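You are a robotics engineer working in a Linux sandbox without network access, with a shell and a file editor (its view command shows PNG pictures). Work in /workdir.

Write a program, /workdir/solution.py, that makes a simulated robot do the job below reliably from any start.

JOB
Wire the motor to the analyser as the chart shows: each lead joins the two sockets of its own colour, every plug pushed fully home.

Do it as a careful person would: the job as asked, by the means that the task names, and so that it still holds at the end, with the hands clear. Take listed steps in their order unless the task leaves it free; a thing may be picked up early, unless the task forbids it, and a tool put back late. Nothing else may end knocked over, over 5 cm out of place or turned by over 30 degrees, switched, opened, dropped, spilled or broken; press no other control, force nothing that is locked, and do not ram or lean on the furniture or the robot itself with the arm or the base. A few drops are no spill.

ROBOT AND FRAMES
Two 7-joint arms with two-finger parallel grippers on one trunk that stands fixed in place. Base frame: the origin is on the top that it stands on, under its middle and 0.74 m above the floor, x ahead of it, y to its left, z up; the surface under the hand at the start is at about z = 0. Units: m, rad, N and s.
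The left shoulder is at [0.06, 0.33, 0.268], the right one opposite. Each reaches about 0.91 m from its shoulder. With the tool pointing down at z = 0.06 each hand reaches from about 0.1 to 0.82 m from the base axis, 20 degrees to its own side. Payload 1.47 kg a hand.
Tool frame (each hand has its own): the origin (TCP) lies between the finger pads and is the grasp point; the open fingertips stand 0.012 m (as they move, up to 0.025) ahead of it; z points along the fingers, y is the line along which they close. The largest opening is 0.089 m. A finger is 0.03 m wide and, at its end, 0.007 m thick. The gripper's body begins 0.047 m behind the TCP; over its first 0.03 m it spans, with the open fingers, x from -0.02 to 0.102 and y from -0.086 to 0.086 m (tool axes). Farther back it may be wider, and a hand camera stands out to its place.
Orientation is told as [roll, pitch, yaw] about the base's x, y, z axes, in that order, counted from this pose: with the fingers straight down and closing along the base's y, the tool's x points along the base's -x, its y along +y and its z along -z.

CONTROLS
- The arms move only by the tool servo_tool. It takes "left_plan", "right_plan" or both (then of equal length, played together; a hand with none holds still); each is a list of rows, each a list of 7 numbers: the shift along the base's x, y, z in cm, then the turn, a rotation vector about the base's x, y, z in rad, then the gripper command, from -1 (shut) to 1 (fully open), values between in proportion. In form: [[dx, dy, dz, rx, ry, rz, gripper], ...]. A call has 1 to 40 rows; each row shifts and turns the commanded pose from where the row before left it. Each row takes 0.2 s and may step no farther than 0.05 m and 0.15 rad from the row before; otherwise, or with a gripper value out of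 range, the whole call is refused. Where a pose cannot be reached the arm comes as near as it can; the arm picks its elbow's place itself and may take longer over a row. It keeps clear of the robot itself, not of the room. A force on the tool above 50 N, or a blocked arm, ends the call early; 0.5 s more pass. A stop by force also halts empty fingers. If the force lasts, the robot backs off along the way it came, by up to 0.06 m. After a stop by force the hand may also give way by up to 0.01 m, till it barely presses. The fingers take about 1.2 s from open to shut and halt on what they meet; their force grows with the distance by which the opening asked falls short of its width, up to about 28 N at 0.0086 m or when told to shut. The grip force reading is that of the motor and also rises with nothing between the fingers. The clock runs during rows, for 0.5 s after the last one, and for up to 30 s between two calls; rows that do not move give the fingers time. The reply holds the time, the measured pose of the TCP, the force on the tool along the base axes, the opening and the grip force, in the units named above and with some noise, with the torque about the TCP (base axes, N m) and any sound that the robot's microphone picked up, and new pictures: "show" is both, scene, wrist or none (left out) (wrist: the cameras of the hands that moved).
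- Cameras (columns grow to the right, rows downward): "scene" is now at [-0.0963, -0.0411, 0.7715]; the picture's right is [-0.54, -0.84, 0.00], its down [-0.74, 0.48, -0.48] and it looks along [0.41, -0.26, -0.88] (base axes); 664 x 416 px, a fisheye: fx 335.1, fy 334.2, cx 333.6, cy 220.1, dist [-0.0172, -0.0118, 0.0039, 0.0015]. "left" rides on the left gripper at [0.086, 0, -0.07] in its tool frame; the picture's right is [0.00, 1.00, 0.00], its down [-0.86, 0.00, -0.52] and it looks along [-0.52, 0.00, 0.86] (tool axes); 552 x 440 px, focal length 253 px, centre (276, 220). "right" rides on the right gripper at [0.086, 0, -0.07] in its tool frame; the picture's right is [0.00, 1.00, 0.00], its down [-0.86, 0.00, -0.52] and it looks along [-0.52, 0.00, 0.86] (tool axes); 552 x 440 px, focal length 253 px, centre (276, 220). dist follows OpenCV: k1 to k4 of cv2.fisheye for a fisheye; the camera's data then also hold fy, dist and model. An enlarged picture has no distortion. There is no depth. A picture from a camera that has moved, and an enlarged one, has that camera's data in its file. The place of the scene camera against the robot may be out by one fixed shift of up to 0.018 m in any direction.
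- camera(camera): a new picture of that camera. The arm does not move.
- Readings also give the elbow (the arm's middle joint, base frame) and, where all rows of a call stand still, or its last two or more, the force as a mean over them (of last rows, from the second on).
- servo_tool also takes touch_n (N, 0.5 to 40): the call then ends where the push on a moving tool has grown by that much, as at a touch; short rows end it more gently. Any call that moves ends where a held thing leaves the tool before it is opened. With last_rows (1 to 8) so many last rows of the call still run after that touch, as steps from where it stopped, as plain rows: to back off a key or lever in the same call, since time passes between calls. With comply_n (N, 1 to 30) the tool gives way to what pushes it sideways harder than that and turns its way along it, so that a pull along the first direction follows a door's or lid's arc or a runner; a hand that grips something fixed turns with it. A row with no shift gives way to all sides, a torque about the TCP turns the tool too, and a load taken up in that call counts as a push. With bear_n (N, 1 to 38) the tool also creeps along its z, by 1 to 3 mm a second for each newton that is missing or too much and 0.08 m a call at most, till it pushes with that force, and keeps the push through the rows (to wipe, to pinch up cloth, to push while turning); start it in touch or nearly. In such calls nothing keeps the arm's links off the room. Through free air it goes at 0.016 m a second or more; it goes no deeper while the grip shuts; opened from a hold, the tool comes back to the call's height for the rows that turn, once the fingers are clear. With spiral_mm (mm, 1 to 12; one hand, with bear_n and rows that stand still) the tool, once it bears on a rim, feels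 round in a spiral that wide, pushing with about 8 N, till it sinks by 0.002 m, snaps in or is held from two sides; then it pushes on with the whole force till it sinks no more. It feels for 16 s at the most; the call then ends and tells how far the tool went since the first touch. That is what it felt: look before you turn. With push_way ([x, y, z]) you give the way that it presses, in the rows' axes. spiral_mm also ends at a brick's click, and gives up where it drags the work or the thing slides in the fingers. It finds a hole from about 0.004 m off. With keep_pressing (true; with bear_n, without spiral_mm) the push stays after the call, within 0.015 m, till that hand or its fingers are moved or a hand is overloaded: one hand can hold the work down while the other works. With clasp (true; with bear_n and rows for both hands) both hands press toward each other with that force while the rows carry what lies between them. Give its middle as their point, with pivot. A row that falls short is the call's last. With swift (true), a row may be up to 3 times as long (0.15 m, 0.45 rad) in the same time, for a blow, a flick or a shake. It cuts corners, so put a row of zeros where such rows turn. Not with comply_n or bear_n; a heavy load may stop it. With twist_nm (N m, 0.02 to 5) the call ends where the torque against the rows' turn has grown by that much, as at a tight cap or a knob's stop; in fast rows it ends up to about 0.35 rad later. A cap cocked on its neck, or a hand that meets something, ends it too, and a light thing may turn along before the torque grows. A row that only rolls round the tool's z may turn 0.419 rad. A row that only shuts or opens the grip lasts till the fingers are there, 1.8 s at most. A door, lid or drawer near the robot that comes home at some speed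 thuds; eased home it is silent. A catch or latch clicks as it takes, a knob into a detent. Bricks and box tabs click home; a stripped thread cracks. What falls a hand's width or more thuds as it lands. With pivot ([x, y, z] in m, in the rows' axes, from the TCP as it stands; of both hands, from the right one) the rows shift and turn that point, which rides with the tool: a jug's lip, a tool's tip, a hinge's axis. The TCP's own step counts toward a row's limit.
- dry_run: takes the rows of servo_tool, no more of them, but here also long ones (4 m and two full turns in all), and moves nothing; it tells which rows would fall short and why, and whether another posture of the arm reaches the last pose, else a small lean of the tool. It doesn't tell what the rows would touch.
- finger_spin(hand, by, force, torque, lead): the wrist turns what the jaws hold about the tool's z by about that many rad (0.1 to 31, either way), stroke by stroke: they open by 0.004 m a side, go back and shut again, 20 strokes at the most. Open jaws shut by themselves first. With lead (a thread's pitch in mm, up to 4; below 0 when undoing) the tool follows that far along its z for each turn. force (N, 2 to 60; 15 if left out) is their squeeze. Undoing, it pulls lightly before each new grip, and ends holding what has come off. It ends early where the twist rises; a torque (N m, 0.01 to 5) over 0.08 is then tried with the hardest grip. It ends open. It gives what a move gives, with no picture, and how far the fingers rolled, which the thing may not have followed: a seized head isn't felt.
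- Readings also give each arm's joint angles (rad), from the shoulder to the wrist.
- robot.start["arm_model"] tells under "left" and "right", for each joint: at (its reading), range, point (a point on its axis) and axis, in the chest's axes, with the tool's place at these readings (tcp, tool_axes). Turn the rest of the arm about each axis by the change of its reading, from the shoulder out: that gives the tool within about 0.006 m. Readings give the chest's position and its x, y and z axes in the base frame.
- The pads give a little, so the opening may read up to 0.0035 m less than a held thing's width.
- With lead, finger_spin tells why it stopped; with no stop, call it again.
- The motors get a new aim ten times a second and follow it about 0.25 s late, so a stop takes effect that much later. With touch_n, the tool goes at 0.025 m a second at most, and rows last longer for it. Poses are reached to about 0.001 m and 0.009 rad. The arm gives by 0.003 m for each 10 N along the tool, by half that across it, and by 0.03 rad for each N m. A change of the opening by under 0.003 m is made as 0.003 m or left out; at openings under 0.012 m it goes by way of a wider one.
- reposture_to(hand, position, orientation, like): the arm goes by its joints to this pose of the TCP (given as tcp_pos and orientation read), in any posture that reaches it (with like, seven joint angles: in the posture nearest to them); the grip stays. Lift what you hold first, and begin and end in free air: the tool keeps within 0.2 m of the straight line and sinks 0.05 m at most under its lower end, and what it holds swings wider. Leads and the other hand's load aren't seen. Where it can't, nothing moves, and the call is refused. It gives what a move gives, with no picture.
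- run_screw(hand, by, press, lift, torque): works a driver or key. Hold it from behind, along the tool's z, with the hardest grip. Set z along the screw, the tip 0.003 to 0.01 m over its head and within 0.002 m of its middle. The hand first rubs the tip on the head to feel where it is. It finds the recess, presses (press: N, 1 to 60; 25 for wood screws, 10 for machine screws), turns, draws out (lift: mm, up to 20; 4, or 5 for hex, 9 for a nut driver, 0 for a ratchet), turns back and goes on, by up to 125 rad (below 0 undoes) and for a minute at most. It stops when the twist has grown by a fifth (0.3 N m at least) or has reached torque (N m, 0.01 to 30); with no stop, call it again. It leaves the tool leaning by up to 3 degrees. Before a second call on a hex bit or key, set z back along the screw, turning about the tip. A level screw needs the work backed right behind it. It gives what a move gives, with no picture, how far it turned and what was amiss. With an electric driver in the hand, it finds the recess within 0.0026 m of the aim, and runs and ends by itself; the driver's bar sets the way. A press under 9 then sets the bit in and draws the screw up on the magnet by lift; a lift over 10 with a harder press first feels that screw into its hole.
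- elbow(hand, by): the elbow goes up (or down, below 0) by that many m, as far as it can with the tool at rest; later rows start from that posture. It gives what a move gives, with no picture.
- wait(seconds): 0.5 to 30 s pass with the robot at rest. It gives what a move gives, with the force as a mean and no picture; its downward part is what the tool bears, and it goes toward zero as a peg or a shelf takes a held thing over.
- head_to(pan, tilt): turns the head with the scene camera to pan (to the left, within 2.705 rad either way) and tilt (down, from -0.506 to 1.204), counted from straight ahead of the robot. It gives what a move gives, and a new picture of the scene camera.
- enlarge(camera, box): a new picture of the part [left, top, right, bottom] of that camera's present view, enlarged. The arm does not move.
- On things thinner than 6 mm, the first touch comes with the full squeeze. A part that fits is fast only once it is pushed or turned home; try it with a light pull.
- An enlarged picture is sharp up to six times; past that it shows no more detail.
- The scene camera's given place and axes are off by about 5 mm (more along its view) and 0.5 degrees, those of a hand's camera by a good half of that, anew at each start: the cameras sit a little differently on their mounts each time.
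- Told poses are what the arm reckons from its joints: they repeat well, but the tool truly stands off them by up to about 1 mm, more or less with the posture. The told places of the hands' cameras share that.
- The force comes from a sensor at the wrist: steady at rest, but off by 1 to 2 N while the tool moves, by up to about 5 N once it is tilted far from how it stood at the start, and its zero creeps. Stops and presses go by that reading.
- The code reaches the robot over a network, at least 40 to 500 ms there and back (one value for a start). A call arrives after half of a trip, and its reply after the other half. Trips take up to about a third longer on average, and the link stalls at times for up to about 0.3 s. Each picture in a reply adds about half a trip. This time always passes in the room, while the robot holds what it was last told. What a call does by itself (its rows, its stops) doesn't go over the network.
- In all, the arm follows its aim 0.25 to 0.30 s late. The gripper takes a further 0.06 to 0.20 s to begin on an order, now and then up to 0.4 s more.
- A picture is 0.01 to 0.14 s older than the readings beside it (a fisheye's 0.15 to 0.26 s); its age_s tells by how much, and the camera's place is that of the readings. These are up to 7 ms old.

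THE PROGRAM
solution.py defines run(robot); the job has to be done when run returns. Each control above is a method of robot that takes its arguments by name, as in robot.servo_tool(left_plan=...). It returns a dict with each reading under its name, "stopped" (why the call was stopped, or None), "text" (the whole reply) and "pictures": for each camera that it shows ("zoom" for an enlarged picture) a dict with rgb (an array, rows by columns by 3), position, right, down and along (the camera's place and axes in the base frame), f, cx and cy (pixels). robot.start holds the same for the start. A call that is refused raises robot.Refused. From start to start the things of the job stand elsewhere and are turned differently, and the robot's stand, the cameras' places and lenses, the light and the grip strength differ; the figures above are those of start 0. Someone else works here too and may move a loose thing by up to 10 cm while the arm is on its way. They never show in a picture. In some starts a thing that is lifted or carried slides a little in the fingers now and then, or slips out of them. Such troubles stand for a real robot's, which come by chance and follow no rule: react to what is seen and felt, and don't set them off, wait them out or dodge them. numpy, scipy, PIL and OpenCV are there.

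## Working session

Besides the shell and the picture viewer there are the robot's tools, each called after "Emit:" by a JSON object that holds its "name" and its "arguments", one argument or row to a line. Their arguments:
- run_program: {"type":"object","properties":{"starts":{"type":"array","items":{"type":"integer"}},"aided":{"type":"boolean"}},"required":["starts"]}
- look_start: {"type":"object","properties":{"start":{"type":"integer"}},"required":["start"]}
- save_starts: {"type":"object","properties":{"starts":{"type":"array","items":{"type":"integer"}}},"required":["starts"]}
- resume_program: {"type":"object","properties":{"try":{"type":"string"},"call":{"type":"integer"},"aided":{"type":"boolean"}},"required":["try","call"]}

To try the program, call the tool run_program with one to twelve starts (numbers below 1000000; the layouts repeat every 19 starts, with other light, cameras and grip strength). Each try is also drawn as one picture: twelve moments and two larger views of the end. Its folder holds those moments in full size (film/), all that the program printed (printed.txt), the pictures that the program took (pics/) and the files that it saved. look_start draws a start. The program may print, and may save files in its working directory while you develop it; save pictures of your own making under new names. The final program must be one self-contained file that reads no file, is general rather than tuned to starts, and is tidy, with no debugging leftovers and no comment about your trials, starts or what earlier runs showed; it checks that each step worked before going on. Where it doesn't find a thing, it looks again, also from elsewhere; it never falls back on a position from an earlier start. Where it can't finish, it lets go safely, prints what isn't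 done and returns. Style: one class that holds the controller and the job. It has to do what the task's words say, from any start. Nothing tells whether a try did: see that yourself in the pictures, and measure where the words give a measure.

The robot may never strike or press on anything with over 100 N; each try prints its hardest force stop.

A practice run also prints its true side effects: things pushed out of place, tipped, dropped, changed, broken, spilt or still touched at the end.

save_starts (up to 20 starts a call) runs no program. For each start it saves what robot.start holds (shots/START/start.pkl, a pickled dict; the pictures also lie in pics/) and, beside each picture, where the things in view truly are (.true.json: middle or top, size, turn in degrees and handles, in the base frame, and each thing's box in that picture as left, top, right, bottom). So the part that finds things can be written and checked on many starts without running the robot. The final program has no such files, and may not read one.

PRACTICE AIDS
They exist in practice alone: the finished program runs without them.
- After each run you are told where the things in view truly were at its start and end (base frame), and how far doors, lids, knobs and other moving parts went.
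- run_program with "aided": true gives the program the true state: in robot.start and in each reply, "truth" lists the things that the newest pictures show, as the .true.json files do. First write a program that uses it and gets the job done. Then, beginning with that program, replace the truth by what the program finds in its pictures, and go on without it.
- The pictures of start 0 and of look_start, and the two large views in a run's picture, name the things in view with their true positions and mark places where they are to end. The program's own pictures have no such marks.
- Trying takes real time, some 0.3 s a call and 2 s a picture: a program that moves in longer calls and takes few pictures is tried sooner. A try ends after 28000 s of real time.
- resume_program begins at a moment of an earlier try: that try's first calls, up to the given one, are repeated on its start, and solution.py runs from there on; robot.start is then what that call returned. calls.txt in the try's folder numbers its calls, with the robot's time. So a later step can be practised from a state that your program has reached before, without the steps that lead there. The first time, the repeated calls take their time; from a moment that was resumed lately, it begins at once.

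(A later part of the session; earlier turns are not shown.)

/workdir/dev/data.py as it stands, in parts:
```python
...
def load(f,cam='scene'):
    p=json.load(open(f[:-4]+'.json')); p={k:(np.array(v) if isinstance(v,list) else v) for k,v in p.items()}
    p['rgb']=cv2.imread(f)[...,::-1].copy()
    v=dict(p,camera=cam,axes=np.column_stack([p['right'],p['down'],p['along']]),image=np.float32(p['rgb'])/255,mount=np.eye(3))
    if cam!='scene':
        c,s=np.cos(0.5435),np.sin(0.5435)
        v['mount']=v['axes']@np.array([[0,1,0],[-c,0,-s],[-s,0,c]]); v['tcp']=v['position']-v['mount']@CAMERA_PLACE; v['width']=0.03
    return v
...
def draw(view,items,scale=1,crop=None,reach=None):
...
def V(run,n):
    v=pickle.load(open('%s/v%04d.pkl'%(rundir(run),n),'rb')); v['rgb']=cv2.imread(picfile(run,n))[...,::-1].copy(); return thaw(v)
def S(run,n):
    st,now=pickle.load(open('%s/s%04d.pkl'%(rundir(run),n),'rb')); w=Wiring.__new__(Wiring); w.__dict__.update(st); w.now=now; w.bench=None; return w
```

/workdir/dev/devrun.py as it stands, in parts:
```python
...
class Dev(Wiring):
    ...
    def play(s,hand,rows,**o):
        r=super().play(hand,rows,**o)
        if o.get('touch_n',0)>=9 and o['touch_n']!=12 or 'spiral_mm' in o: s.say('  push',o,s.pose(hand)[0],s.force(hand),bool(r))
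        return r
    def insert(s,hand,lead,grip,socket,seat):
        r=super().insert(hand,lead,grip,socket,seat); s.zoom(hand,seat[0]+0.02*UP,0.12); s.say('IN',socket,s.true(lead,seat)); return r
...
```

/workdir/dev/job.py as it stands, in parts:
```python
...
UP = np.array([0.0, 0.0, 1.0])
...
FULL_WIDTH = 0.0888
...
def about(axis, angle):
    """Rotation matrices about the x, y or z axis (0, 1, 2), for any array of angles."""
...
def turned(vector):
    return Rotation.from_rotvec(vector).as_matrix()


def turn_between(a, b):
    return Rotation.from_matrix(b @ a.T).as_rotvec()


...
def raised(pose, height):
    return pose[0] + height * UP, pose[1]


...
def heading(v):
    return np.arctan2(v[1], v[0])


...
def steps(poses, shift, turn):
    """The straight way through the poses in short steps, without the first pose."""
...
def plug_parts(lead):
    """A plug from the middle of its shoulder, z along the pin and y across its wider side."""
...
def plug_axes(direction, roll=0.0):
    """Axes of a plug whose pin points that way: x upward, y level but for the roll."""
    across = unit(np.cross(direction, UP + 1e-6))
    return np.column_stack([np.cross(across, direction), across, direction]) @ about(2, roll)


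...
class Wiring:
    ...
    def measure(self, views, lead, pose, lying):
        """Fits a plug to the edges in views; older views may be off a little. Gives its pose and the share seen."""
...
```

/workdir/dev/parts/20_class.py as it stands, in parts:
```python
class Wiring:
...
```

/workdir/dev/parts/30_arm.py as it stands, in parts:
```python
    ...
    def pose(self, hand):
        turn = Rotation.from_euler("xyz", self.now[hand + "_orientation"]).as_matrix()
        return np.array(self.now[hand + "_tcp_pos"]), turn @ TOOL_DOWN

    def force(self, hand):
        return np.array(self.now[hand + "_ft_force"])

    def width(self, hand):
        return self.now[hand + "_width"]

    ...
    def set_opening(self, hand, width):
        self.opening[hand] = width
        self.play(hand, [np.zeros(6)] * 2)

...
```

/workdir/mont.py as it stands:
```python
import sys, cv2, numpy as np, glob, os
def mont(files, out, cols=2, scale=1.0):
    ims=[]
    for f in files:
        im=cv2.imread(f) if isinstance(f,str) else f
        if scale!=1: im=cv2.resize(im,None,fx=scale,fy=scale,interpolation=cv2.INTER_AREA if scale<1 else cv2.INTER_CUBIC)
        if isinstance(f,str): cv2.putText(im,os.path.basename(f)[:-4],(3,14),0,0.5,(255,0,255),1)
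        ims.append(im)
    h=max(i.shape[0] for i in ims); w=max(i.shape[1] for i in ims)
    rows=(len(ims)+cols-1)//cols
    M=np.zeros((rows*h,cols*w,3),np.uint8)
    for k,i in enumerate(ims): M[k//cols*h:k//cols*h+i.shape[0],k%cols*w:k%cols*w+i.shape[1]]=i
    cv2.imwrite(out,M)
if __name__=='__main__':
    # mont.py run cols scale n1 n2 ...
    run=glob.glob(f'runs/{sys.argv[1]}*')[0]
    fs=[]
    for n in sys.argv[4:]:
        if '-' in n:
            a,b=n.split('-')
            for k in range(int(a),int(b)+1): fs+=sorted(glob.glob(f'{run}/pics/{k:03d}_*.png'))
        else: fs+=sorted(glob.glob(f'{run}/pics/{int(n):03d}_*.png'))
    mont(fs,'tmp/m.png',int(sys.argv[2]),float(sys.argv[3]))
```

View /workdir/tmp/m.png

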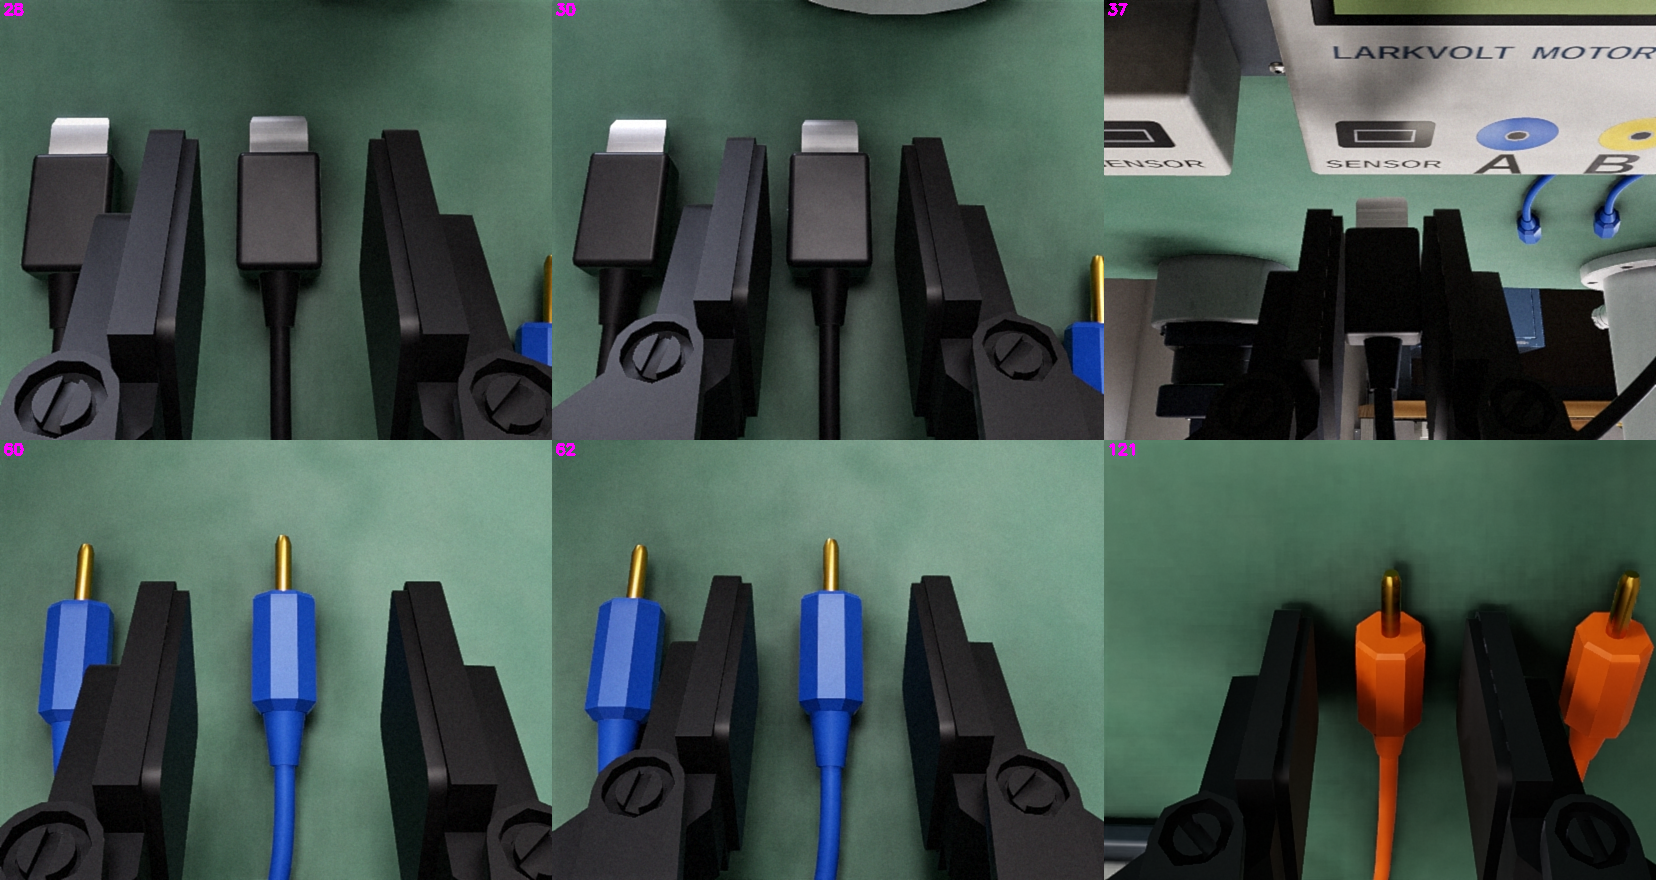

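```bash
cd /workdir; sed -n 138,146p runs/016_start13/calls.txt; head -3 runs/018_start13/calls.txt; cat > solution.py <<'E'
import sys; sys.path.insert(0,'/workdir/dev')
from devrun import *
def run(robot):
    st,now=pickle.load(open('/workdir/runs/016_start13/s0108.pkl','rb'))
    w=Wiring.__new__(Wiring); w.__dict__.update(st); w.robot=robot; h='left'; w.now=robot.wait(seconds=0.5); w.opening[h]=0
    def T():
        s=robot.servo_tool(left_plan=[[0]*6+[2*w.opening[h]/FULL_WIDTH-1]],show='wrist'); w.now=s
        t=min([t for t in s['truth'] if t['name']=='orange phase plug'],key=lambda t:np.linalg.norm(np.array(t['centre'])-(0.347,0.019,0.06))); return t['centre'],t['tilt']
    def go(pose,pace,touch=None,**o):
        poses=[w.pose(h),pose]; way=poses[:1]+steps(poses,pace,0.02)
        return w.play(h,[np.r_[p1-p0,turn_between(R0,R1)] for (p0,R0),(p1,R1) in zip(way,way[1:])],**({'touch_n':touch} if touch else {}),**o)
    p,R=w.pose(h); yaw=heading(R[:,0]); print(p,w.now[h+'_orientation'],T())
    R0=about(2,yaw)@np.diag([1,-1,-1])@about(1,-np.radians(35)); T0=(p+0.0005*UP,R0); A=about(2,yaw)
    tip=p-A@(0.0195,0,0)-0.0425*UP; mouth=tip+0.010*UP
    Z=np.zeros(6)
    def wrench(): return np.r_[w.force(h),w.now[h+'_torque']]
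    def state(zero):
        W=wrench()-zero; p=w.pose(h)[0]; M=W[3:]+np.cross(p-mouth,W[:3])
        return '%.1f F%s M%s'%((p[2]-T0[0][2])*1000,(W[:3]@A).round(1),(M@A*100).round()[:2])
    def null(zero,log):
        for k in range(16):
            w.play(h,[Z]*2) if k==0 else None
            F=(wrench()-zero)[:3]; d=np.r_[np.clip(F[:2]/7000,-0.0007,0.0007),-np.clip((21-F[2])/3300,0,0.001)]
            w.play(h,[np.r_[d,0,0,0],Z,Z,Z]); log.append(state(zero))
            if w.snapped: break
    def comply(zero,log):
        r=w.play(h,[np.r_[0,0,-0.0005,0,0,0]]*24,comply_n=1.5,touch_n=21); log.append(state(zero)+str(r)[:60])
    def wobble(zero,log):
        go(raised(w.pose(h),-0.012),0.0007,14); log.append(state(zero))
        for r in (0.0007,0.0013):
            if w.snapped: break
            a=np.arange(13)*np.pi/4; pts=np.c_[r*np.cos(a),r*np.sin(a),-0.0001*np.arange(13)-0.003*(r<0.001)]; pts=np.r_[[[0,0,0]],pts,[[0,0,pts[-1,2]]]]
            w.play(h,[np.r_[d,0,0,0] for d in np.diff(pts,axis=0)]); log.append(state(zero))
    def regrip(z=0):
        w.set_opening(h,0.019); go(raised(T0,z),0.002); go(raised(T0,z),0.002); w.set_opening(h,0)
    for roll,pitch in [(0,4),(2,0),(-2,0),(0,-4),(2,3)]:
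      for method in (null,comply,wobble):
        regrip(); go(raised(T0,0.021),0.001)
        D=A@turned(np.radians([roll,pitch,0]))@A.T; c=tip+0.002*UP
        P=(c+D@(T0[0]-c),D@R0)
        go(raised(P,0.019),0.002); tr=T(); w.play(h,[Z]*3); zero=wrench(); w.snapped=False; log=[]
        go(raised(P,0.005),0.0007,7); log.append(state(zero))
        method(zero,log); end=T()
        print(roll,pitch,method.__name__,tr,'SNAP' if w.snapped else 'jam',end,len(log)); print('     ',' | '.join(log),flush=True)
        for k in range(3):
            if end[0][2]<0.0555: break
            if end[0][2]>0.064 or end[1]>15: return
            regrip(end[0][2]-0.0545); w.snapped=False; log=[]; null(zero,log); end=T(); print('   retry',w.snapped,end,' | '.join(log))
        else: return
E
```

```text
138 308.2 s servo_tool
139 308.4 s enlarge
140 309.6 s servo_tool
141 314.4 s servo_tool
142 319.8 s servo_tool
143 321.3 s servo_tool
144 321.4 s enlarge
145 323.2 s servo_tool
146 324.4 s wait
1 1.5 s reposture_to
2 3.3 s reposture_to
3 4.5 s head_to
```

Emit:
{"name": "resume_program", "arguments": {
  "try": "016_start13",
  "call": 142,
  "aided": true
}}

```text
start 13: the program ran to its end; ended at 461 s after 95 calls; force stops 0; side effects: test rig is still touched; c lead is still touched; picture: runs/019_start13/film.png
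truly, at the start (base frame, m): blue phase lead middle [0.265, -0.204, 0.005]; blue phase plug middle [0.156, -0.189, 0.006], turned 112.0 degrees; blue phase plug middle [0.171, -0.228, 0.006], turned 112.0 degrees; yellow phase lead middle [0.298, 0.301, 0.003]; yellow phase plug middle [0.193, 0.276, 0.006], turned 114.0 degrees; yellow phase plug middle [0.21, 0.238, 0.006], turned 114.0 degrees; orange phase lead middle [0.336, 0.165, 0.003]; orange phase plug middle [0.228, 0.169, 0.006], turned 99.0 degrees; orange phase plug middle [0.235, 0.127, 0.006], turned 99.0 degrees; sensor lead middle [0.269, -0.254, 0.003]; sensor plug middle [0.169, -0.288, 0.006], turned 120.0 degrees; sensor plug middle [0.189, -0.324, 0.006], turned 120.0 degrees; motor test rig middle [0.39, -0.04, 0.027], turned -83.0 degrees; wiring chart middle [0.641, -0.013, 0.133], turned -96.0 degrees
truly, at the end (base frame, m): blue phase lead middle [0.297, -0.019, 0.109]; blue phase plug middle [0.362, -0.107, 0.06], turned -113.0 degrees; blue phase plug middle [0.34, 0.078, 0.059], turned -34.0 degrees; yellow phase lead middle [0.298, 0.301, 0.003]; yellow phase plug middle [0.193, 0.276, 0.006], turned 114.0 degrees; yellow phase plug middle [0.21, 0.238, 0.006], turned 114.0 degrees; orange phase lead middle [0.261, 0.039, 0.088]; orange phase plug middle [0.241, 0.136, 0.009], turned -89.0 degrees; orange phase plug middle [0.347, 0.019, 0.056], turned -84.0 degrees; sensor lead middle [0.336, -0.196, 0.029]; sensor plug middle [0.352, -0.071, 0.053], turned -50.0 degrees; sensor plug middle [0.22, -0.268, 0.006], turned 111.0 degrees; motor test rig middle [0.39, -0.04, 0.027], turned -83.0 degrees; wiring chart middle [0.641, -0.013, 0.133], turned -96.0 degrees
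 17
      7.6 F[ 0.7 -0.7  0.9] M[10.  5.] | 7.6 F[0.2 0.2 3.3] M[9. 6.] | 7.6 F[-0.3  0.8  5.7] M[11.  6.] | 7.3 F[0.5 1.  7.3] M[9. 5.] | 5.3 F[-0.3  0.1  3.8] M[13. -6.] | 5.3 F[-0.6  0.8  6. ] M[11. -7.] | 5.3 F[-1.   1.5  8.4] M[11. -6.] | 5.2 F[-1.8  2.3 10.9] M[11. -9.] | 5.2 F[-0.8  0.9 12.5] M[10. -9.] | 5.2 F[-1.   1.3 14.8] M[10. -8.] | 4.9 F[-1.6  1.7 16.8] M[ 12. -12.] | 4.4 F[-2.   2.4 19.3] M[ 9. -9.] | 4.3 F[-0.6  0.4 18.4] M[11. -7.] | 4.0 F[-0.7  0.8 20.5] M[11. -8.] | 4.0 F[-0.8  0.8 20.2] M[10. -6.] | 4.0 F[-0.6  0.8 20.3] M[10. -4.] | 4.0 F[-0.9  0.9 21. ] M[11. -8.]
   retry False ([0.347, 0.019, 0.056], 1) 3.3 F[0.2 0.1 3.3] M[8. 7.] | 3.2 F[-0.6  0.7  5.8] M[12.  4.] | 2.9 F[-0.7  1.2  7.4] M[10. 12.] | 2.4 F[-0.8 -0.3  7.7] M[10.  9.] | 2.0 F[-1.2  0.1  9.3] M[10.  9.] | 1.6 F[-1.5  0.9 11.4] M[ 8. 10.] | 1.5 F[-0.3  0.7 11.7] M[ 8. 14.] | 1.0 F[-0.9  1.4 14.3] M[ 7. 10.] | -0.6 F[-1.   0.5 12.8] M[13. -3.] | -0.6 F[-1.3  1.2 14.6] M[ 9. -4.] | -0.6 F[-2.1  2.2 17.3] M[ 7. -9.] | -0.6 F[-2.4  0.9 19.4] M[ 14. -11.] | -0.6 F[-1.   0.4 18.6] M[13. -6.] | -0.6 F[-1.6  1.1 21.3] M[ 15. -14.] | -0.6 F[-1.7  1.2 21.1] M[ 13. -13.] | -0.6 F[-1.7  1.1 21.3] M[ 15. -15.]
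   retry False ([0.347, 0.019, 0.056], 1) -0.7 F[-3.1  0.6 15.1] M[  6. -21.] | -0.7 F[-3.6  1.4 17.8] M[  7. -24.] | -0.7 F[-2.8  1.4 19.6] M[ 11. -20.] | -0.7 F[-2.6  1.6 19.6] M[  9. -18.] | -0.7 F[-1.7  1.7 21.5] M[ 10. -16.] | -0.7 F[-1.7  1.8 21.4] M[ 10. -17.] | -0.7 F[-1.5 -0.3 21. ] M[ 16. -17.] | -0.7 F[-1.6 -0.2 20.9] M[ 15. -18.] | -0.7 F[-0.3  1.1 21. ] M[ 11. -16.] | -0.7 F[-0.2 -0.6 20.6] M[ 12. -18.] | -0.7 F[-0.3 -0.6 20.5] M[ 13. -18.] | -0.7 F[-0.1 -0.7 20.5] M[ 15. -17.] | -0.7 F[-0.3  1.1 21.1] M[ 12. -19.] | -0.7 F[-0.2  1.2 21.2] M[ 10. -19.] | -0.7 F[-0.4 -0.6 20.6] M[ 14. -21.] | -0.7 F[-0.1 -0.7 20.6] M[ 14. -18.]
   retry False ([0.347, 0.019, 0.056], 1) -0.7 F[ 0.3 -0.9 13.3] M[ 3. -3.] | -0.7 F[-2.   0.5 16.6] M[  0. -16.] | -0.7 F[-1.1  0.8 18.7] M[  1. -15.] | -0.7 F[-1.9  1.5 21.3] M[  2. -22.] | -0.7 F[-1.7  1.6 21.3] M[  1. -20.] | -0.7 F[-1.7  1.6 21.1] M[ -1. -20.] | -0.7 F[-0.2 -0.8 20.2] M[  5. -15.] | -0.7 F[-0.2 -0.8 20.2] M[  5. -15.] | -0.7 F[-0.1 -0.8 20.1] M[  5. -14.] | -0.7 F[-0.8  1.9 23.3] M[  1. -22.] | -0.7 F[-0.8 -0.1 22.6] M[  7. -21.] | -0.7 F[-0.7 -0.  22.8] M[  5. -22.] | -0.7 F[-0.7 -0.  22.6] M[  4. -21.] | -0.7 F[-0.6  0.2 22.8] M[  4. -20.] | -0.7 F[-0.7  0.1 22.7] M[  5. -21.] | -0.7 F[-0.7  0.1 22.6] M[  4. -21.]
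```

```bash
cd /workdir; head -c 400 runs/019_start13/printed.txt; python3 - <<'E'
s=open('solution.py').read()
i=s.index('    for roll,pitch in')
s=s[:i]+'''    def press(zero,log,opening):
        w.set_opening(h,0.019); log.append('open %s %s'%(T(),state(zero)))
        top=(T0[0]+A@(-0.017,0,0)+0.0315*UP,R0); go(top,0.006); go(top,0.002); w.set_opening(h,opening); log.append('w%.4f %s %s'%(w.width(h),T(),state(zero)))
        go(raised(top,-0.012),0.0007,6); log.append(state(zero))
        for k in range(12):
            w.play(h,[np.r_[0,0,-0.001,0,0,0],Z,Z]); log.append(state(zero))
            if w.snapped or w.force(h)[2]>33: break
        log.append('w%.4f'%w.width(h)); go(top,0.002); w.set_opening(h,0.019)
    for roll,pitch,opening in [(0,4,0.009),(0,4,0),(2,0,0.009),(-2,0,0),(0,-4,0.008),(2,3,0.010)]:
        regrip(); go(raised(T0,0.021),0.001)
        D=A@turned(np.radians([roll,pitch,0]))@A.T; c=tip+0.002*UP
        P=(c+D@(T0[0]-c),D@R0)
        go(raised(P,0.019),0.002); tr=T(); w.play(h,[Z]*3); zero=wrench(); w.snapped=False; log=[]; w.play(h,[Z]*3); log.append(state(zero))
        go(raised(P,0.005),0.0007,10); log.append(state(zero))
        press(zero,log,opening); end=T()
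        print(roll,pitch,opening,tr,'SNAP' if w.snapped else 'jam',end); print('     ',' | '.join(log),flush=True)
        if end[0][2]>0.0555: return
'''
open('solution.py','w').write(s)
E
```

```text
[0.3669 0.021  0.074 ] [0.0, -0.614, -3.038] ([0.347, 0.019, 0.055], 1)
0 4 null ([0.349, 0.019, 0.073], 3) jam ([0.349, 0.019, 0.06], 4) 17
      7.6 F[ 0.7 -0.7  0.9] M[10.  5.] | 7.6 F[0.2 0.2 3.3] M[9. 6.] | 7.6 F[-0.3  0.8  5.7] M[11.  6.] | 7.3 F[0.5 1.  7.3] M[9. 5.] | 5.3 F[-0.3  0.1  3.8] M[13. -6.] | 5.3 F[-0.6  0.8  6. ] M[11. -7.] | 5.3 F[-1.   1.5  8.4] M[11. -6.] | 5.2 F[-1.8  2.3 10
```

Emit:
{"name": "resume_program", "arguments": {
  "try": "016_start13",
  "call": 142,
  "aided": true
}}

```text
start 13: the program ran to its end; ended at 652 s after 194 calls; force stops 0; side effects: none; picture: runs/020_start13/film.png
truly, at the start (base frame, m): blue phase lead middle [0.265, -0.204, 0.005]; blue phase plug middle [0.156, -0.189, 0.006], turned 112.0 degrees; blue phase plug middle [0.171, -0.228, 0.006], turned 112.0 degrees; yellow phase lead middle [0.298, 0.301, 0.003]; yellow phase plug middle [0.193, 0.276, 0.006], turned 114.0 degrees; yellow phase plug middle [0.21, 0.238, 0.006], turned 114.0 degrees; orange phase lead middle [0.336, 0.165, 0.003]; orange phase plug middle [0.228, 0.169, 0.006], turned 99.0 degrees; orange phase plug middle [0.235, 0.127, 0.006], turned 99.0 degrees; sensor lead middle [0.269, -0.254, 0.003]; sensor plug middle [0.169, -0.288, 0.006], turned 120.0 degrees; sensor plug middle [0.189, -0.324, 0.006], turned 120.0 degrees; motor test rig middle [0.39, -0.04, 0.027], turned -83.0 degrees; wiring chart middle [0.641, -0.013, 0.133], turned -96.0 degrees
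truly, at the end (base frame, m): blue phase lead middle [0.302, -0.018, 0.082]; blue phase plug middle [0.362, -0.107, 0.06], turned -111.0 degrees; blue phase plug middle [0.34, 0.078, 0.059], turned -35.0 degrees; yellow phase lead middle [0.298, 0.301, 0.003]; yellow phase plug middle [0.193, 0.276, 0.006], turned 114.0 degrees; yellow phase plug middle [0.21, 0.238, 0.006], turned 114.0 degrees; orange phase lead middle [0.202, 0.014, 0.027]; orange phase plug middle [0.24, 0.132, 0.007], turned 157.0 degrees; orange phase plug middle [0.315, 0.017, 0.05], turned 7.0 degrees; sensor lead middle [0.336, -0.196, 0.029]; sensor plug middle [0.352, -0.071, 0.053], turned -50.0 degrees; sensor plug middle [0.22, -0.268, 0.006], turned 111.0 degrees; motor test rig middle [0.39, -0.04, 0.027], turned -83.0 degrees; wiring chart middle [0.641, -0.013, 0.133], turned -96.0 degrees
 M[1. 0.] | 12.5 F[-0.3  0.   0.2] M[ 1. -8.] | 11.4 F[-0.5  0.1  0.3] M[  1. -12.] | 10.3 F[-0.2  0.2  0.4] M[-2. -8.] | 9.4 F[-0.4  0.3  0.2] M[-4. -7.] | 8.3 F[-0.1  0.1  0.4] M[-1. -4.] | 7.3 F[-0.1  0.   0. ] M[ 2. -3.] | 6.3 F[-0.3  0.4  0.2] M[-5. -7.] | w0.0079
-2 0 0 ([0.315, 0.017, 0.05], 96) jam ([0.315, 0.017, 0.05], 96)
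      18.2 F[-0.1  0.  -0.1] M[-1. -0.] | 5.0 F[ 0.1 -0.   0.5] M[ 1. -3.] | open ([0.315, 0.017, 0.05], 96) 5.0 F[0.3 0.3 0.3] M[-5.  3.] | w0.0000 ([0.315, 0.017, 0.05], 96) 31.7 F[-0.1  0.3  0.6] M[-6. -6.] | 19.1 F[0.  0.2 0.3] M[-4. -2.] | 18.2 F[-0.   0.6  0.7] M[-12.  -6.] | 17.2 F[-0.2  0.1  0.6] M[-4. -9.] | 15.9 F[-0.4  0.4  0.8] M[ -8. -12.] | 15.1 F[-0.3  0.1  0.4] M[-3. -7.] | 14.2 F[-0.2  0.4  0.5] M[-9. -6.] | 12.9 F[0.1 0.5 0.5] M[-11.  -2.] | 12.1 F[-0.2  0.5  0.5] M[-9. -9.] | 10.8 F[0.1 0.2 0.3] M[-4. -0.] | 9.9 F[0.3 0.5 0.4] M[-10.   2.] | 9.0 F[0.3 0.6 0.4] M[-10.   2.] | 7.9 F[0.1 0.7 0.5] M[-12.  -2.] | 6.9 F[0.2 0.7 0.5] M[-13.  -0.] | w0.0000
0 -4 0.008 ([0.315, 0.017, 0.05], 96) jam ([0.315, 0.017, 0.05], 96)
      21.1 F[-0.1 -0.1  0.1] M[ 2. -4.] | 5.4 F[-0.2 -0.1  0.5] M[ 2. -9.] | open ([0.315, 0.017, 0.05], 96) 5.4 F[-0.3 -0.2  0.7] M[  4. -13.] | w0.0079 ([0.315, 0.017, 0.05], 96) 32.0 F[ 0.4 -0.2  0.5] M[5. 2.] | 18.9 F[0.2 0.2 0.5] M[-2. -3.] | 18.3 F[0.1 0.1 0.5] M[-1. -4.] | 17.4 F[ 0.3 -0.1  0.6] M[ 3. -1.] | 16.1 F[0.2 0.1 0.5] M[ 0. -2.] | 15.2 F[ 0.2 -0.3  0.3] M[ 6. -1.] | 14.1 F[ 0.3 -0.2  0.5] M[ 5. -1.] | 13.3 F[0.2 0.1 0.6] M[ 0. -4.] | 11.8 F[ 0.1 -0.1  0.7] M[ 4. -6.] | 11.0 F[ 0.1 -0.1  0.5] M[ 4. -4.] | 10.1 F[0.4 0.1 0.6] M[ 1. -0.] | 9.0 F[0.2 0.1 0.6] M[-1. -2.] | 7.9 F[ 0.3 -0.1  0.5] M[ 3. -0.] | 6.9 F[ 0.3 -0.   0.5] M[ 2. -0.] | w0.0079
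2 3 0.01 ([0.315, 0.017, 0.05], 96) jam ([0.315, 0.017, 0.05], 96)
      17.8 F[ 0.1 -0.   0.1] M[0. 0.] | 3.9 F[-0.  -0.1 -0.1] M[3. 1.] | open ([0.315, 0.017, 0.05], 96) 4.0 F[ 0.   0.  -0.1] M[1. 1.] | w0.0100 ([0.315, 0.017, 0.05], 96) 31.9 F[-0.1 -0.2 -0.2] M[ 4. -1.] | 19.1 F[-0.1 -0.2 -0.1] M[ 6. -1.] | 18.3 F[-0.1 -0.3  0.1] M[ 6. -2.] | 17.3 F[ 0.1 -0.   0. ] M[1. 2.] | 15.9 F[-0.  -0.3  0.1] M[ 6. -2.] | 15.1 F[-0.1 -0.1  0.2] M[ 3. -3.] | 14.1 F[-0.4 -0.1  0.1] M[ 3. -7.] | 13.0 F[-0.6  0.1  0.2] M[  2. -12.] | 11.9 F[-0.4 -0.2  0.1] M[ 4. -8.] | 10.9 F[-0.1 -0.1  0.3] M[ 2. -4.] | 10.1 F[-0.  -0.3  0.2] M[ 6. -1.] | 8.9 F[ 0.  -0.6  0.1] M[11.  0.] | 7.7 F[-0.  -0.3  0.2] M[ 5. -2.] | 6.9 F[-0.2 -0.3  0.1] M[ 6. -4.] | w0.0100
```

```bash
cd /workdir; cat runs/020_start13/printed.txt | sed 's/  */ /g' | cut -c1-700
```

```text
[0.3669 0.021 0.074 ] [0.0, -0.614, -3.038] ([0.347, 0.019, 0.055], 1)
0 4 0.009 ([0.349, 0.019, 0.073], 3) jam ([0.315, 0.017, 0.05], 96)
 17.3 F[-0.1 0.1 0.1] M[-2. -4.] | 5.3 F[-0.1 0.9 6.3] M[9. 6.] | open ([0.346, 0.019, 0.061], 3) 5.3 F[ 0.6 -0.6 0.2] M[9. 8.] | w0.0096 ([0.346, 0.019, 0.061], 3) 31.4 F[ 0.4 -0.8 0.6] M[14. 3.] | 26.8 F[ 2.2 -0.7 0.9] M[16. 15.] | 26.8 F[ 2.6 -0.7 2.9] M[14. 15.] | 26.8 F[ 2.5 -0.3 5.2] M[14. 16.] | 26.7 F[1.9 0.3 7.6] M[13. 12.] | 25.7 F[ 3.1 -0.6 5.9] M[ 6. 20.] | 22.1 F[ 0.1 -0.5 0.6] M[ 7. -2.] | 22.0 F[-0.3 -0.1 3.1] M[10. 1.] | 21.8 F[-0.1 0.3 4.8] M[5. 5.] | 21.7 F[-0.2 -0.3 7. ] M[3. 3.] | 21.6 F[-0.5 0.2 9.1] M[3. 2.] | 21.3 F[-0.6 0.5 10.9] M[1. 4.] | 21.3 F[ 0.1 0.6 11.4] M[2. 3.] | 20.4 F[ 0.1 1.3 12.1] M[7. 6.] | w0.0127
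0 4 0 ([0.315, 0.017, 0.05], 96) jam ([0.315, 0.017, 0.05], 96)
 18.0 F[ 0.1 -0. 0. ] M[-1. 2.] | 3.0 F[ 0.1 0.1 -0.3] M[-3. 5.] | open ([0.315, 0.017, 0.05], 96) 3.0 F[ 0.2 -0. -0.3] M[-0. 6.] | w0.0000 ([0.315, 0.017, 0.05], 96) 32.6 F[ 0.1 -0.1 -0.2] M[1. 5.] | 18.9 F[-0.1 -0.1 0.2] M[ 0. -3.] | 17.8 F[ 0. 0. -0.2] M[-1. 2.] | 17.1 F[ 0.1 -0.1 0. ] M[1. 2.] | 15.8 F[-0. -0.2 0. ] M[1. 1.] | 14.8 F[-0. -0.2 0. ] M[ 2. -0.] | 14.0 F[0.2 0.4 0.1] M[-6. 4.] | 12.9 F[ 0.2 -0. 0. ] M[-2. 4.] | 11.7 F[0.1 0.1 0.1] M[-3. 2.] | 10.6 F[ 0.4 -0.1 0.3] M[1. 6.] | 9.6 F[ 0.1 -0.1 0.3] M[ 0. -1.] | 8.6 F[ 0.2 -0. 0.2] M[0. 2.] | 7.4 F[ 0.2 -0.2 0.1] M[3. 3.] | 6.7 F[-0. -0.1 0. ] M[ 0. -0.] | w0.0000
2 0 0.009 ([0.315, 0.017, 0.05], 96) jam ([0.315, 0.017, 0.05], 96)
 19.1 F[ 0.1 0.1 -0.1] M[-1. 3.] | 4.7 F[-0.3 0. -0.1] M[ 0. -5.] | open ([0.315, 0.017, 0.05], 96) 4.6 F[-0.6 0.4 -0.1] M[-4. -9.] | w0.0079 ([0.315, 0.017, 0.05], 96) 32.1 F[-0.3 0.3 0.1] M[-5. -8.] | 18.9 F[-0.7 0.4 0. ] M[ -5. -12.] | 17.6 F[-0.4 0.3 0.1] M[-4. -7.] | 16.5 F[-0.3 0.2 -0.2] M[-1. -4.] | 15.5 F[0.2 0.3 0.3] M[-2. 0.] | 14.5 F[ 0.3 -0. -0.1] M[3. 5.] | 13.5 F[ 0.1 -0. 0. ] M[1. 0.] | 12.5 F[-0.3 0. 0.2] M[ 1. -8.] | 11.4 F[-0.5 0.1 0.3] M[ 1. -12.] | 10.3 F[-0.2 0.2 0.4] M[-2. -8.] | 9.4 F[-0.4 0.3 0.2] M[-4. -7.] | 8.3 F[-0.1 0.1 0.4] M[-1. -4.] | 7.3 F[-0.1 0. 0. ] M[ 2. -3.] | 6.3 F[-0.3 0.4 0.2] M[-5. -7.] | w0.0079
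-2 0 0 ([0.315, 0.017, 0.05], 96) jam ([0.315, 0.017, 0.05], 96)
 18.2 F[-0.1 0. -0.1] M[-1. -0.] | 5.0 F[ 0.1 -0. 0.5] M[ 1. -3.] | open ([0.315, 0.017, 0.05], 96) 5.0 F[0.3 0.3 0.3] M[-5. 3.] | w0.0000 ([0.315, 0.017, 0.05], 96) 31.7 F[-0.1 0.3 0.6] M[-6. -6.] | 19.1 F[0. 0.2 0.3] M[-4. -2.] | 18.2 F[-0. 0.6 0.7] M[-12. -6.] | 17.2 F[-0.2 0.1 0.6] M[-4. -9.] | 15.9 F[-0.4 0.4 0.8] M[ -8. -12.] | 15.1 F[-0.3 0.1 0.4] M[-3. -7.] | 14.2 F[-0.2 0.4 0.5] M[-9. -6.] | 12.9 F[0.1 0.5 0.5] M[-11. -2.] | 12.1 F[-0.2 0.5 0.5] M[-9. -9.] | 10.8 F[0.1 0.2 0.3] M[-4. -0.] | 9.9 F[0.3 0.5 0.4] M[-10. 2.] | 9.0 F[0.3 0.6 0.4] M[-10. 2.] | 7.9 F[0.1 0.7 0.5] M[-12. -2.] | 6.9 F[0.2 0.7 0.5] M[-13. -0.] | w0.0000
0 -4 0.008 ([0.315, 0.017, 0.05], 96) jam ([0.315, 0.017, 0.05], 96)
 21.1 F[-0.1 -0.1 0.1] M[ 2. -4.] | 5.4 F[-0.2 -0.1 0.5] M[ 2. -9.] | open ([0.315, 0.017, 0.05], 96) 5.4 F[-0.3 -0.2 0.7] M[ 4. -13.] | w0.0079 ([0.315, 0.017, 0.05], 96) 32.0 F[ 0.4 -0.2 0.5] M[5. 2.] | 18.9 F[0.2 0.2 0.5] M[-2. -3.] | 18.3 F[0.1 0.1 0.5] M[-1. -4.] | 17.4 F[ 0.3 -0.1 0.6] M[ 3. -1.] | 16.1 F[0.2 0.1 0.5] M[ 0. -2.] | 15.2 F[ 0.2 -0.3 0.3] M[ 6. -1.] | 14.1 F[ 0.3 -0.2 0.5] M[ 5. -1.] | 13.3 F[0.2 0.1 0.6] M[ 0. -4.] | 11.8 F[ 0.1 -0.1 0.7] M[ 4. -6.] | 11.0 F[ 0.1 -0.1 0.5] M[ 4. -4.] | 10.1 F[0.4 0.1 0.6] M[ 1. -0.] | 9.0 F[0.2 0.1 0.6] M[-1. -2.] | 7.9 F[ 0.3 -0.1 0.5] M[ 3. -0.] | 6.9 F[ 0.3 -0. 0.5] M[ 2. -0.] | w0.0079
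2 3 0.01 ([0.315, 0.017, 0.05], 96) jam ([0.315, 0.017, 0.05], 96)
 17.8 F[ 0.1 -0. 0.1] M[0. 0.] | 3.9 F[-0. -0.1 -0.1] M[3. 1.] | open ([0.315, 0.017, 0.05], 96) 4.0 F[ 0. 0. -0.1] M[1. 1.] | w0.0100 ([0.315, 0.017, 0.05], 96) 31.9 F[-0.1 -0.2 -0.2] M[ 4. -1.] | 19.1 F[-0.1 -0.2 -0.1] M[ 6. -1.] | 18.3 F[-0.1 -0.3 0.1] M[ 6. -2.] | 17.3 F[ 0.1 -0. 0. ] M[1. 2.] | 15.9 F[-0. -0.3 0.1] M[ 6. -2.] | 15.1 F[-0.1 -0.1 0.2] M[ 3. -3.] | 14.1 F[-0.4 -0.1 0.1] M[ 3. -7.] | 13.0 F[-0.6 0.1 0.2] M[ 2. -12.] | 11.9 F[-0.4 -0.2 0.1] M[ 4. -8.] | 10.9 F[-0.1 -0.1 0.3] M[ 2. -4.] | 10.1 F[-0. -0.3 0.2] M[ 6. -1.] | 8.9 F[ 0. -0.6 0.1] M[11. 0.] | 7.7 F[-0. -0.3 0.2] M[ 5. -2.] | 6.9 F[-0.2 -0.3 0.1] M[ 6. -4.] | w0.0100
```

```bash
cd /workdir; python3 - <<'E'
s=open('solution.py').read()
i=s.index('    def press(')
s=s[:i]+'''    def state(zero):
        W=wrench()-zero; p=w.pose(h)[0]
        return '%.1f %s'%((p[2]-T0[0][2])*1000,','.join('%.0f'%x for x in W[:3]@A))
    def press(zero,log,dx,dz):
        p=w.pose(h)[0]; w.set_opening(h,0.019); log.append('open %s'%(T(),))
        top=(np.r_[(T0[0]+A@(dx,0,0))[:2],p[2]+dz],R0); go(top,0.006); go(top,0.002); w.set_opening(h,0); log.append('w%.4f %s %s'%(w.width(h),T(),state(zero)))
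        for k in range(16):
            w.play(h,[np.r_[0,0,-0.001,0,0,0],Z,Z]); log.append(state(zero))
            if w.snapped or w.force(h)[2]>33: break
        log.append('w%.4f'%w.width(h)); w.set_opening(h,0.019)
    for roll,pitch,dx,dz in [(0,4,-0.017,0.006),(0,4,-0.017,0.0235),(2,0,-0.009,0.005),(-2,0,-0.017,0.006),(0,-4,-0.009,0.005),(2,3,-0.017,0.0235),(-2,3,-0.017,0.006),(0,6,-0.017,0.006)]:
        regrip(); go(raised(T0,0.021),0.001)
        D=A@turned(np.radians([roll,pitch,0]))@A.T; c=tip+0.002*UP
        P=(c+D@(T0[0]-c),D@R0)
        go(raised(P,0.019),0.002); tr=T(); w.play(h,[Z]*3); zero=wrench(); w.snapped=False; log=[]
        go(raised(P,0.003),0.0007,10); log.append(state(zero))
        press(zero,log,dx,dz); end=T()
        print(roll,pitch,dx,dz,tr,'SNAP' if w.snapped else 'jam',end); print('     ',' | '.join(log),flush=True)
        if end[0][2]>0.0555 or end[1]>15: return
'''
open('solution.py','w').write(s)
E
```

```text
(no output)
```

Emit:
{"name": "resume_program", "arguments": {
  "try": "016_start13",
  "call": 142,
  "aided": true
}}

```text
start 13: the program ran to its end; ended at 468 s after 94 calls; force stops 0; side effects: test rig is still touched; picture: runs/021_start13/film.png
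truly, at the start (base frame, m): blue phase lead middle [0.265, -0.204, 0.005]; blue phase plug middle [0.156, -0.189, 0.006], turned 112.0 degrees; blue phase plug middle [0.171, -0.228, 0.006], turned 112.0 degrees; yellow phase lead middle [0.298, 0.301, 0.003]; yellow phase plug middle [0.193, 0.276, 0.006], turned 114.0 degrees; yellow phase plug middle [0.21, 0.238, 0.006], turned 114.0 degrees; orange phase lead middle [0.336, 0.165, 0.003]; orange phase plug middle [0.228, 0.169, 0.006], turned 99.0 degrees; orange phase plug middle [0.235, 0.127, 0.006], turned 99.0 degrees; sensor lead middle [0.269, -0.254, 0.003]; sensor plug middle [0.169, -0.288, 0.006], turned 120.0 degrees; sensor plug middle [0.189, -0.324, 0.006], turned 120.0 degrees; motor test rig middle [0.39, -0.04, 0.027], turned -83.0 degrees; wiring chart middle [0.641, -0.013, 0.133], turned -96.0 degrees
truly, at the end (base frame, m): blue phase lead middle [0.301, -0.019, 0.085]; blue phase plug middle [0.362, -0.107, 0.06], turned -113.0 degrees; blue phase plug middle [0.34, 0.078, 0.059], turned -35.0 degrees; yellow phase lead middle [0.298, 0.301, 0.003]; yellow phase plug middle [0.193, 0.276, 0.006], turned 114.0 degrees; yellow phase plug middle [0.21, 0.238, 0.006], turned 114.0 degrees; orange phase lead middle [0.215, 0.009, 0.029]; orange phase plug middle [0.239, 0.132, 0.006], turned 159.0 degrees; orange phase plug middle [0.328, 0.011, 0.051], turned -58.0 degrees; sensor lead middle [0.336, -0.196, 0.029]; sensor plug middle [0.352, -0.071, 0.053], turned -50.0 degrees; sensor plug middle [0.22, -0.268, 0.006], turned 111.0 degrees; motor test rig middle [0.39, -0.04, 0.027], turned -83.0 degrees; wiring chart middle [0.641, -0.013, 0.133], turned -96.0 degrees
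[0.3669 0.021  0.074 ] [0.0, -0.614, -3.038] ([0.347, 0.019, 0.055], 1)
0 4 -0.017 0.006 ([0.349, 0.019, 0.073], 3) SNAP ([0.347, 0.019, 0.054], 2)
      5.1 0,-0,2 | open ([0.346, 0.019, 0.061], 3) | w0.0127 ([0.346, 0.019, 0.061], 3) 10.4 0,1,0 | 10.4 -0,1,3 | 10.4 -1,2,6 | 10.3 -1,3,8 | 9.8 -2,3,10 | 9.6 -2,3,11 | 9.2 -2,4,13 | 9.0 -2,4,14 | 8.4 -3,5,16 | 7.9 -3,5,18 | 7.5 -4,6,19 | 3.3 -2,3,11 | w0.0127
0 4 -0.017 0.0235 ([0.346, 0.019, 0.076], 2) SNAP ([0.347, 0.019, 0.054], 1)
      2.4 1,3,3 | open ([0.346, 0.019, 0.061], 3) | w0.0127 ([0.346, 0.019, 0.061], 3) 26.2 -0,1,0 | 26.2 -1,1,3 | 26.2 -1,2,6 | 25.3 -1,2,7 | 24.8 -0,2,8 | 24.4 -0,3,10 | 24.3 -0,3,10 | 23.9 -0,3,12 | 23.5 -1,4,15 | 23.1 -1,3,17 | 23.1 -1,3,17 | 22.9 -1,5,20 | 22.8 -1,4,22 | 22.7 -2,5,25 | 18.6 -1,4,18 | w0.0127
2 0 -0.009 0.005 ([0.343, 0.018, 0.078], 7) jam ([0.328, 0.011, 0.051], 90)
      5.8 1,4,8 | open ([0.329, 0.01, 0.051], 92) | w0.0000 ([0.329, 0.01, 0.051], 92) 10.3 0,0,-0 | 9.4 0,0,-0 | 8.2 0,0,-0 | 7.3 0,0,-0 | 6.3 -0,0,-0 | 5.3 0,0,0 | 5.4 0,0,-0 | 4.1 0,0,-0 | 3.4 0,0,-0 | 2.2 0,0,-0 | 1.3 0,1,0 | 0.3 0,0,0 | -1.4 0,0,1 | -1.4 -0,1,3 | -1.5 -1,2,6 | -1.5 -2,2,8 | -1.5 -2,3,11 | w0.0000
```

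```bash
cd /workdir; cat > tmp/t9.py <<'E'
import sys; sys.path.insert(0,'dev')
from data import *
w=S('016',18)
ims=[]
for n,lead,p,hd in [(25,'black',(0.1582,-0.2932,0.006),-150),(28,'black',(0.1584,-0.2926,0.006),-150),(32,'black',(0.1584,-0.2926,0.006),-150),(62,'blue',(0.1468,-0.1906,0.0065),-158),(200,'yellow',(0.2,0.2326,0.0065),-156),(121,'orange',(0.2243,0.1252,0.0065),-171)]:
    v=V('016',n); a=np.radians(hd); pose=(np.array(p),plug_axes(np.array([np.cos(a),np.sin(a),0])))
    pose,sh=w.measure([v],lead,pose,True); print(n,pose[0],sh)
    ims.append(draw(v,[(plug_parts(lead),pose)],2.4,540,0.001))
mont(ims,'tmp/m.png',3,1)
E
python3 tmp/t9.py
```

```text
25 [ 0.1586 -0.2929  0.0069] [np.float64(0.49316595028645704)]
28 [ 0.1584 -0.2926  0.0075] [np.float64(0.425875088398945)]
32 [ 0.1581 -0.2926  0.0073] [np.float64(0.2823201293483877)]
62 [ 0.1468 -0.1906  0.0077] [np.float64(0.7435931832507537)]
200 [0.2    0.2326 0.0075] [np.float64(0.7314585520688515)]
121 [0.2244 0.1252 0.0065] [np.float64(0.631565741722305)]
```

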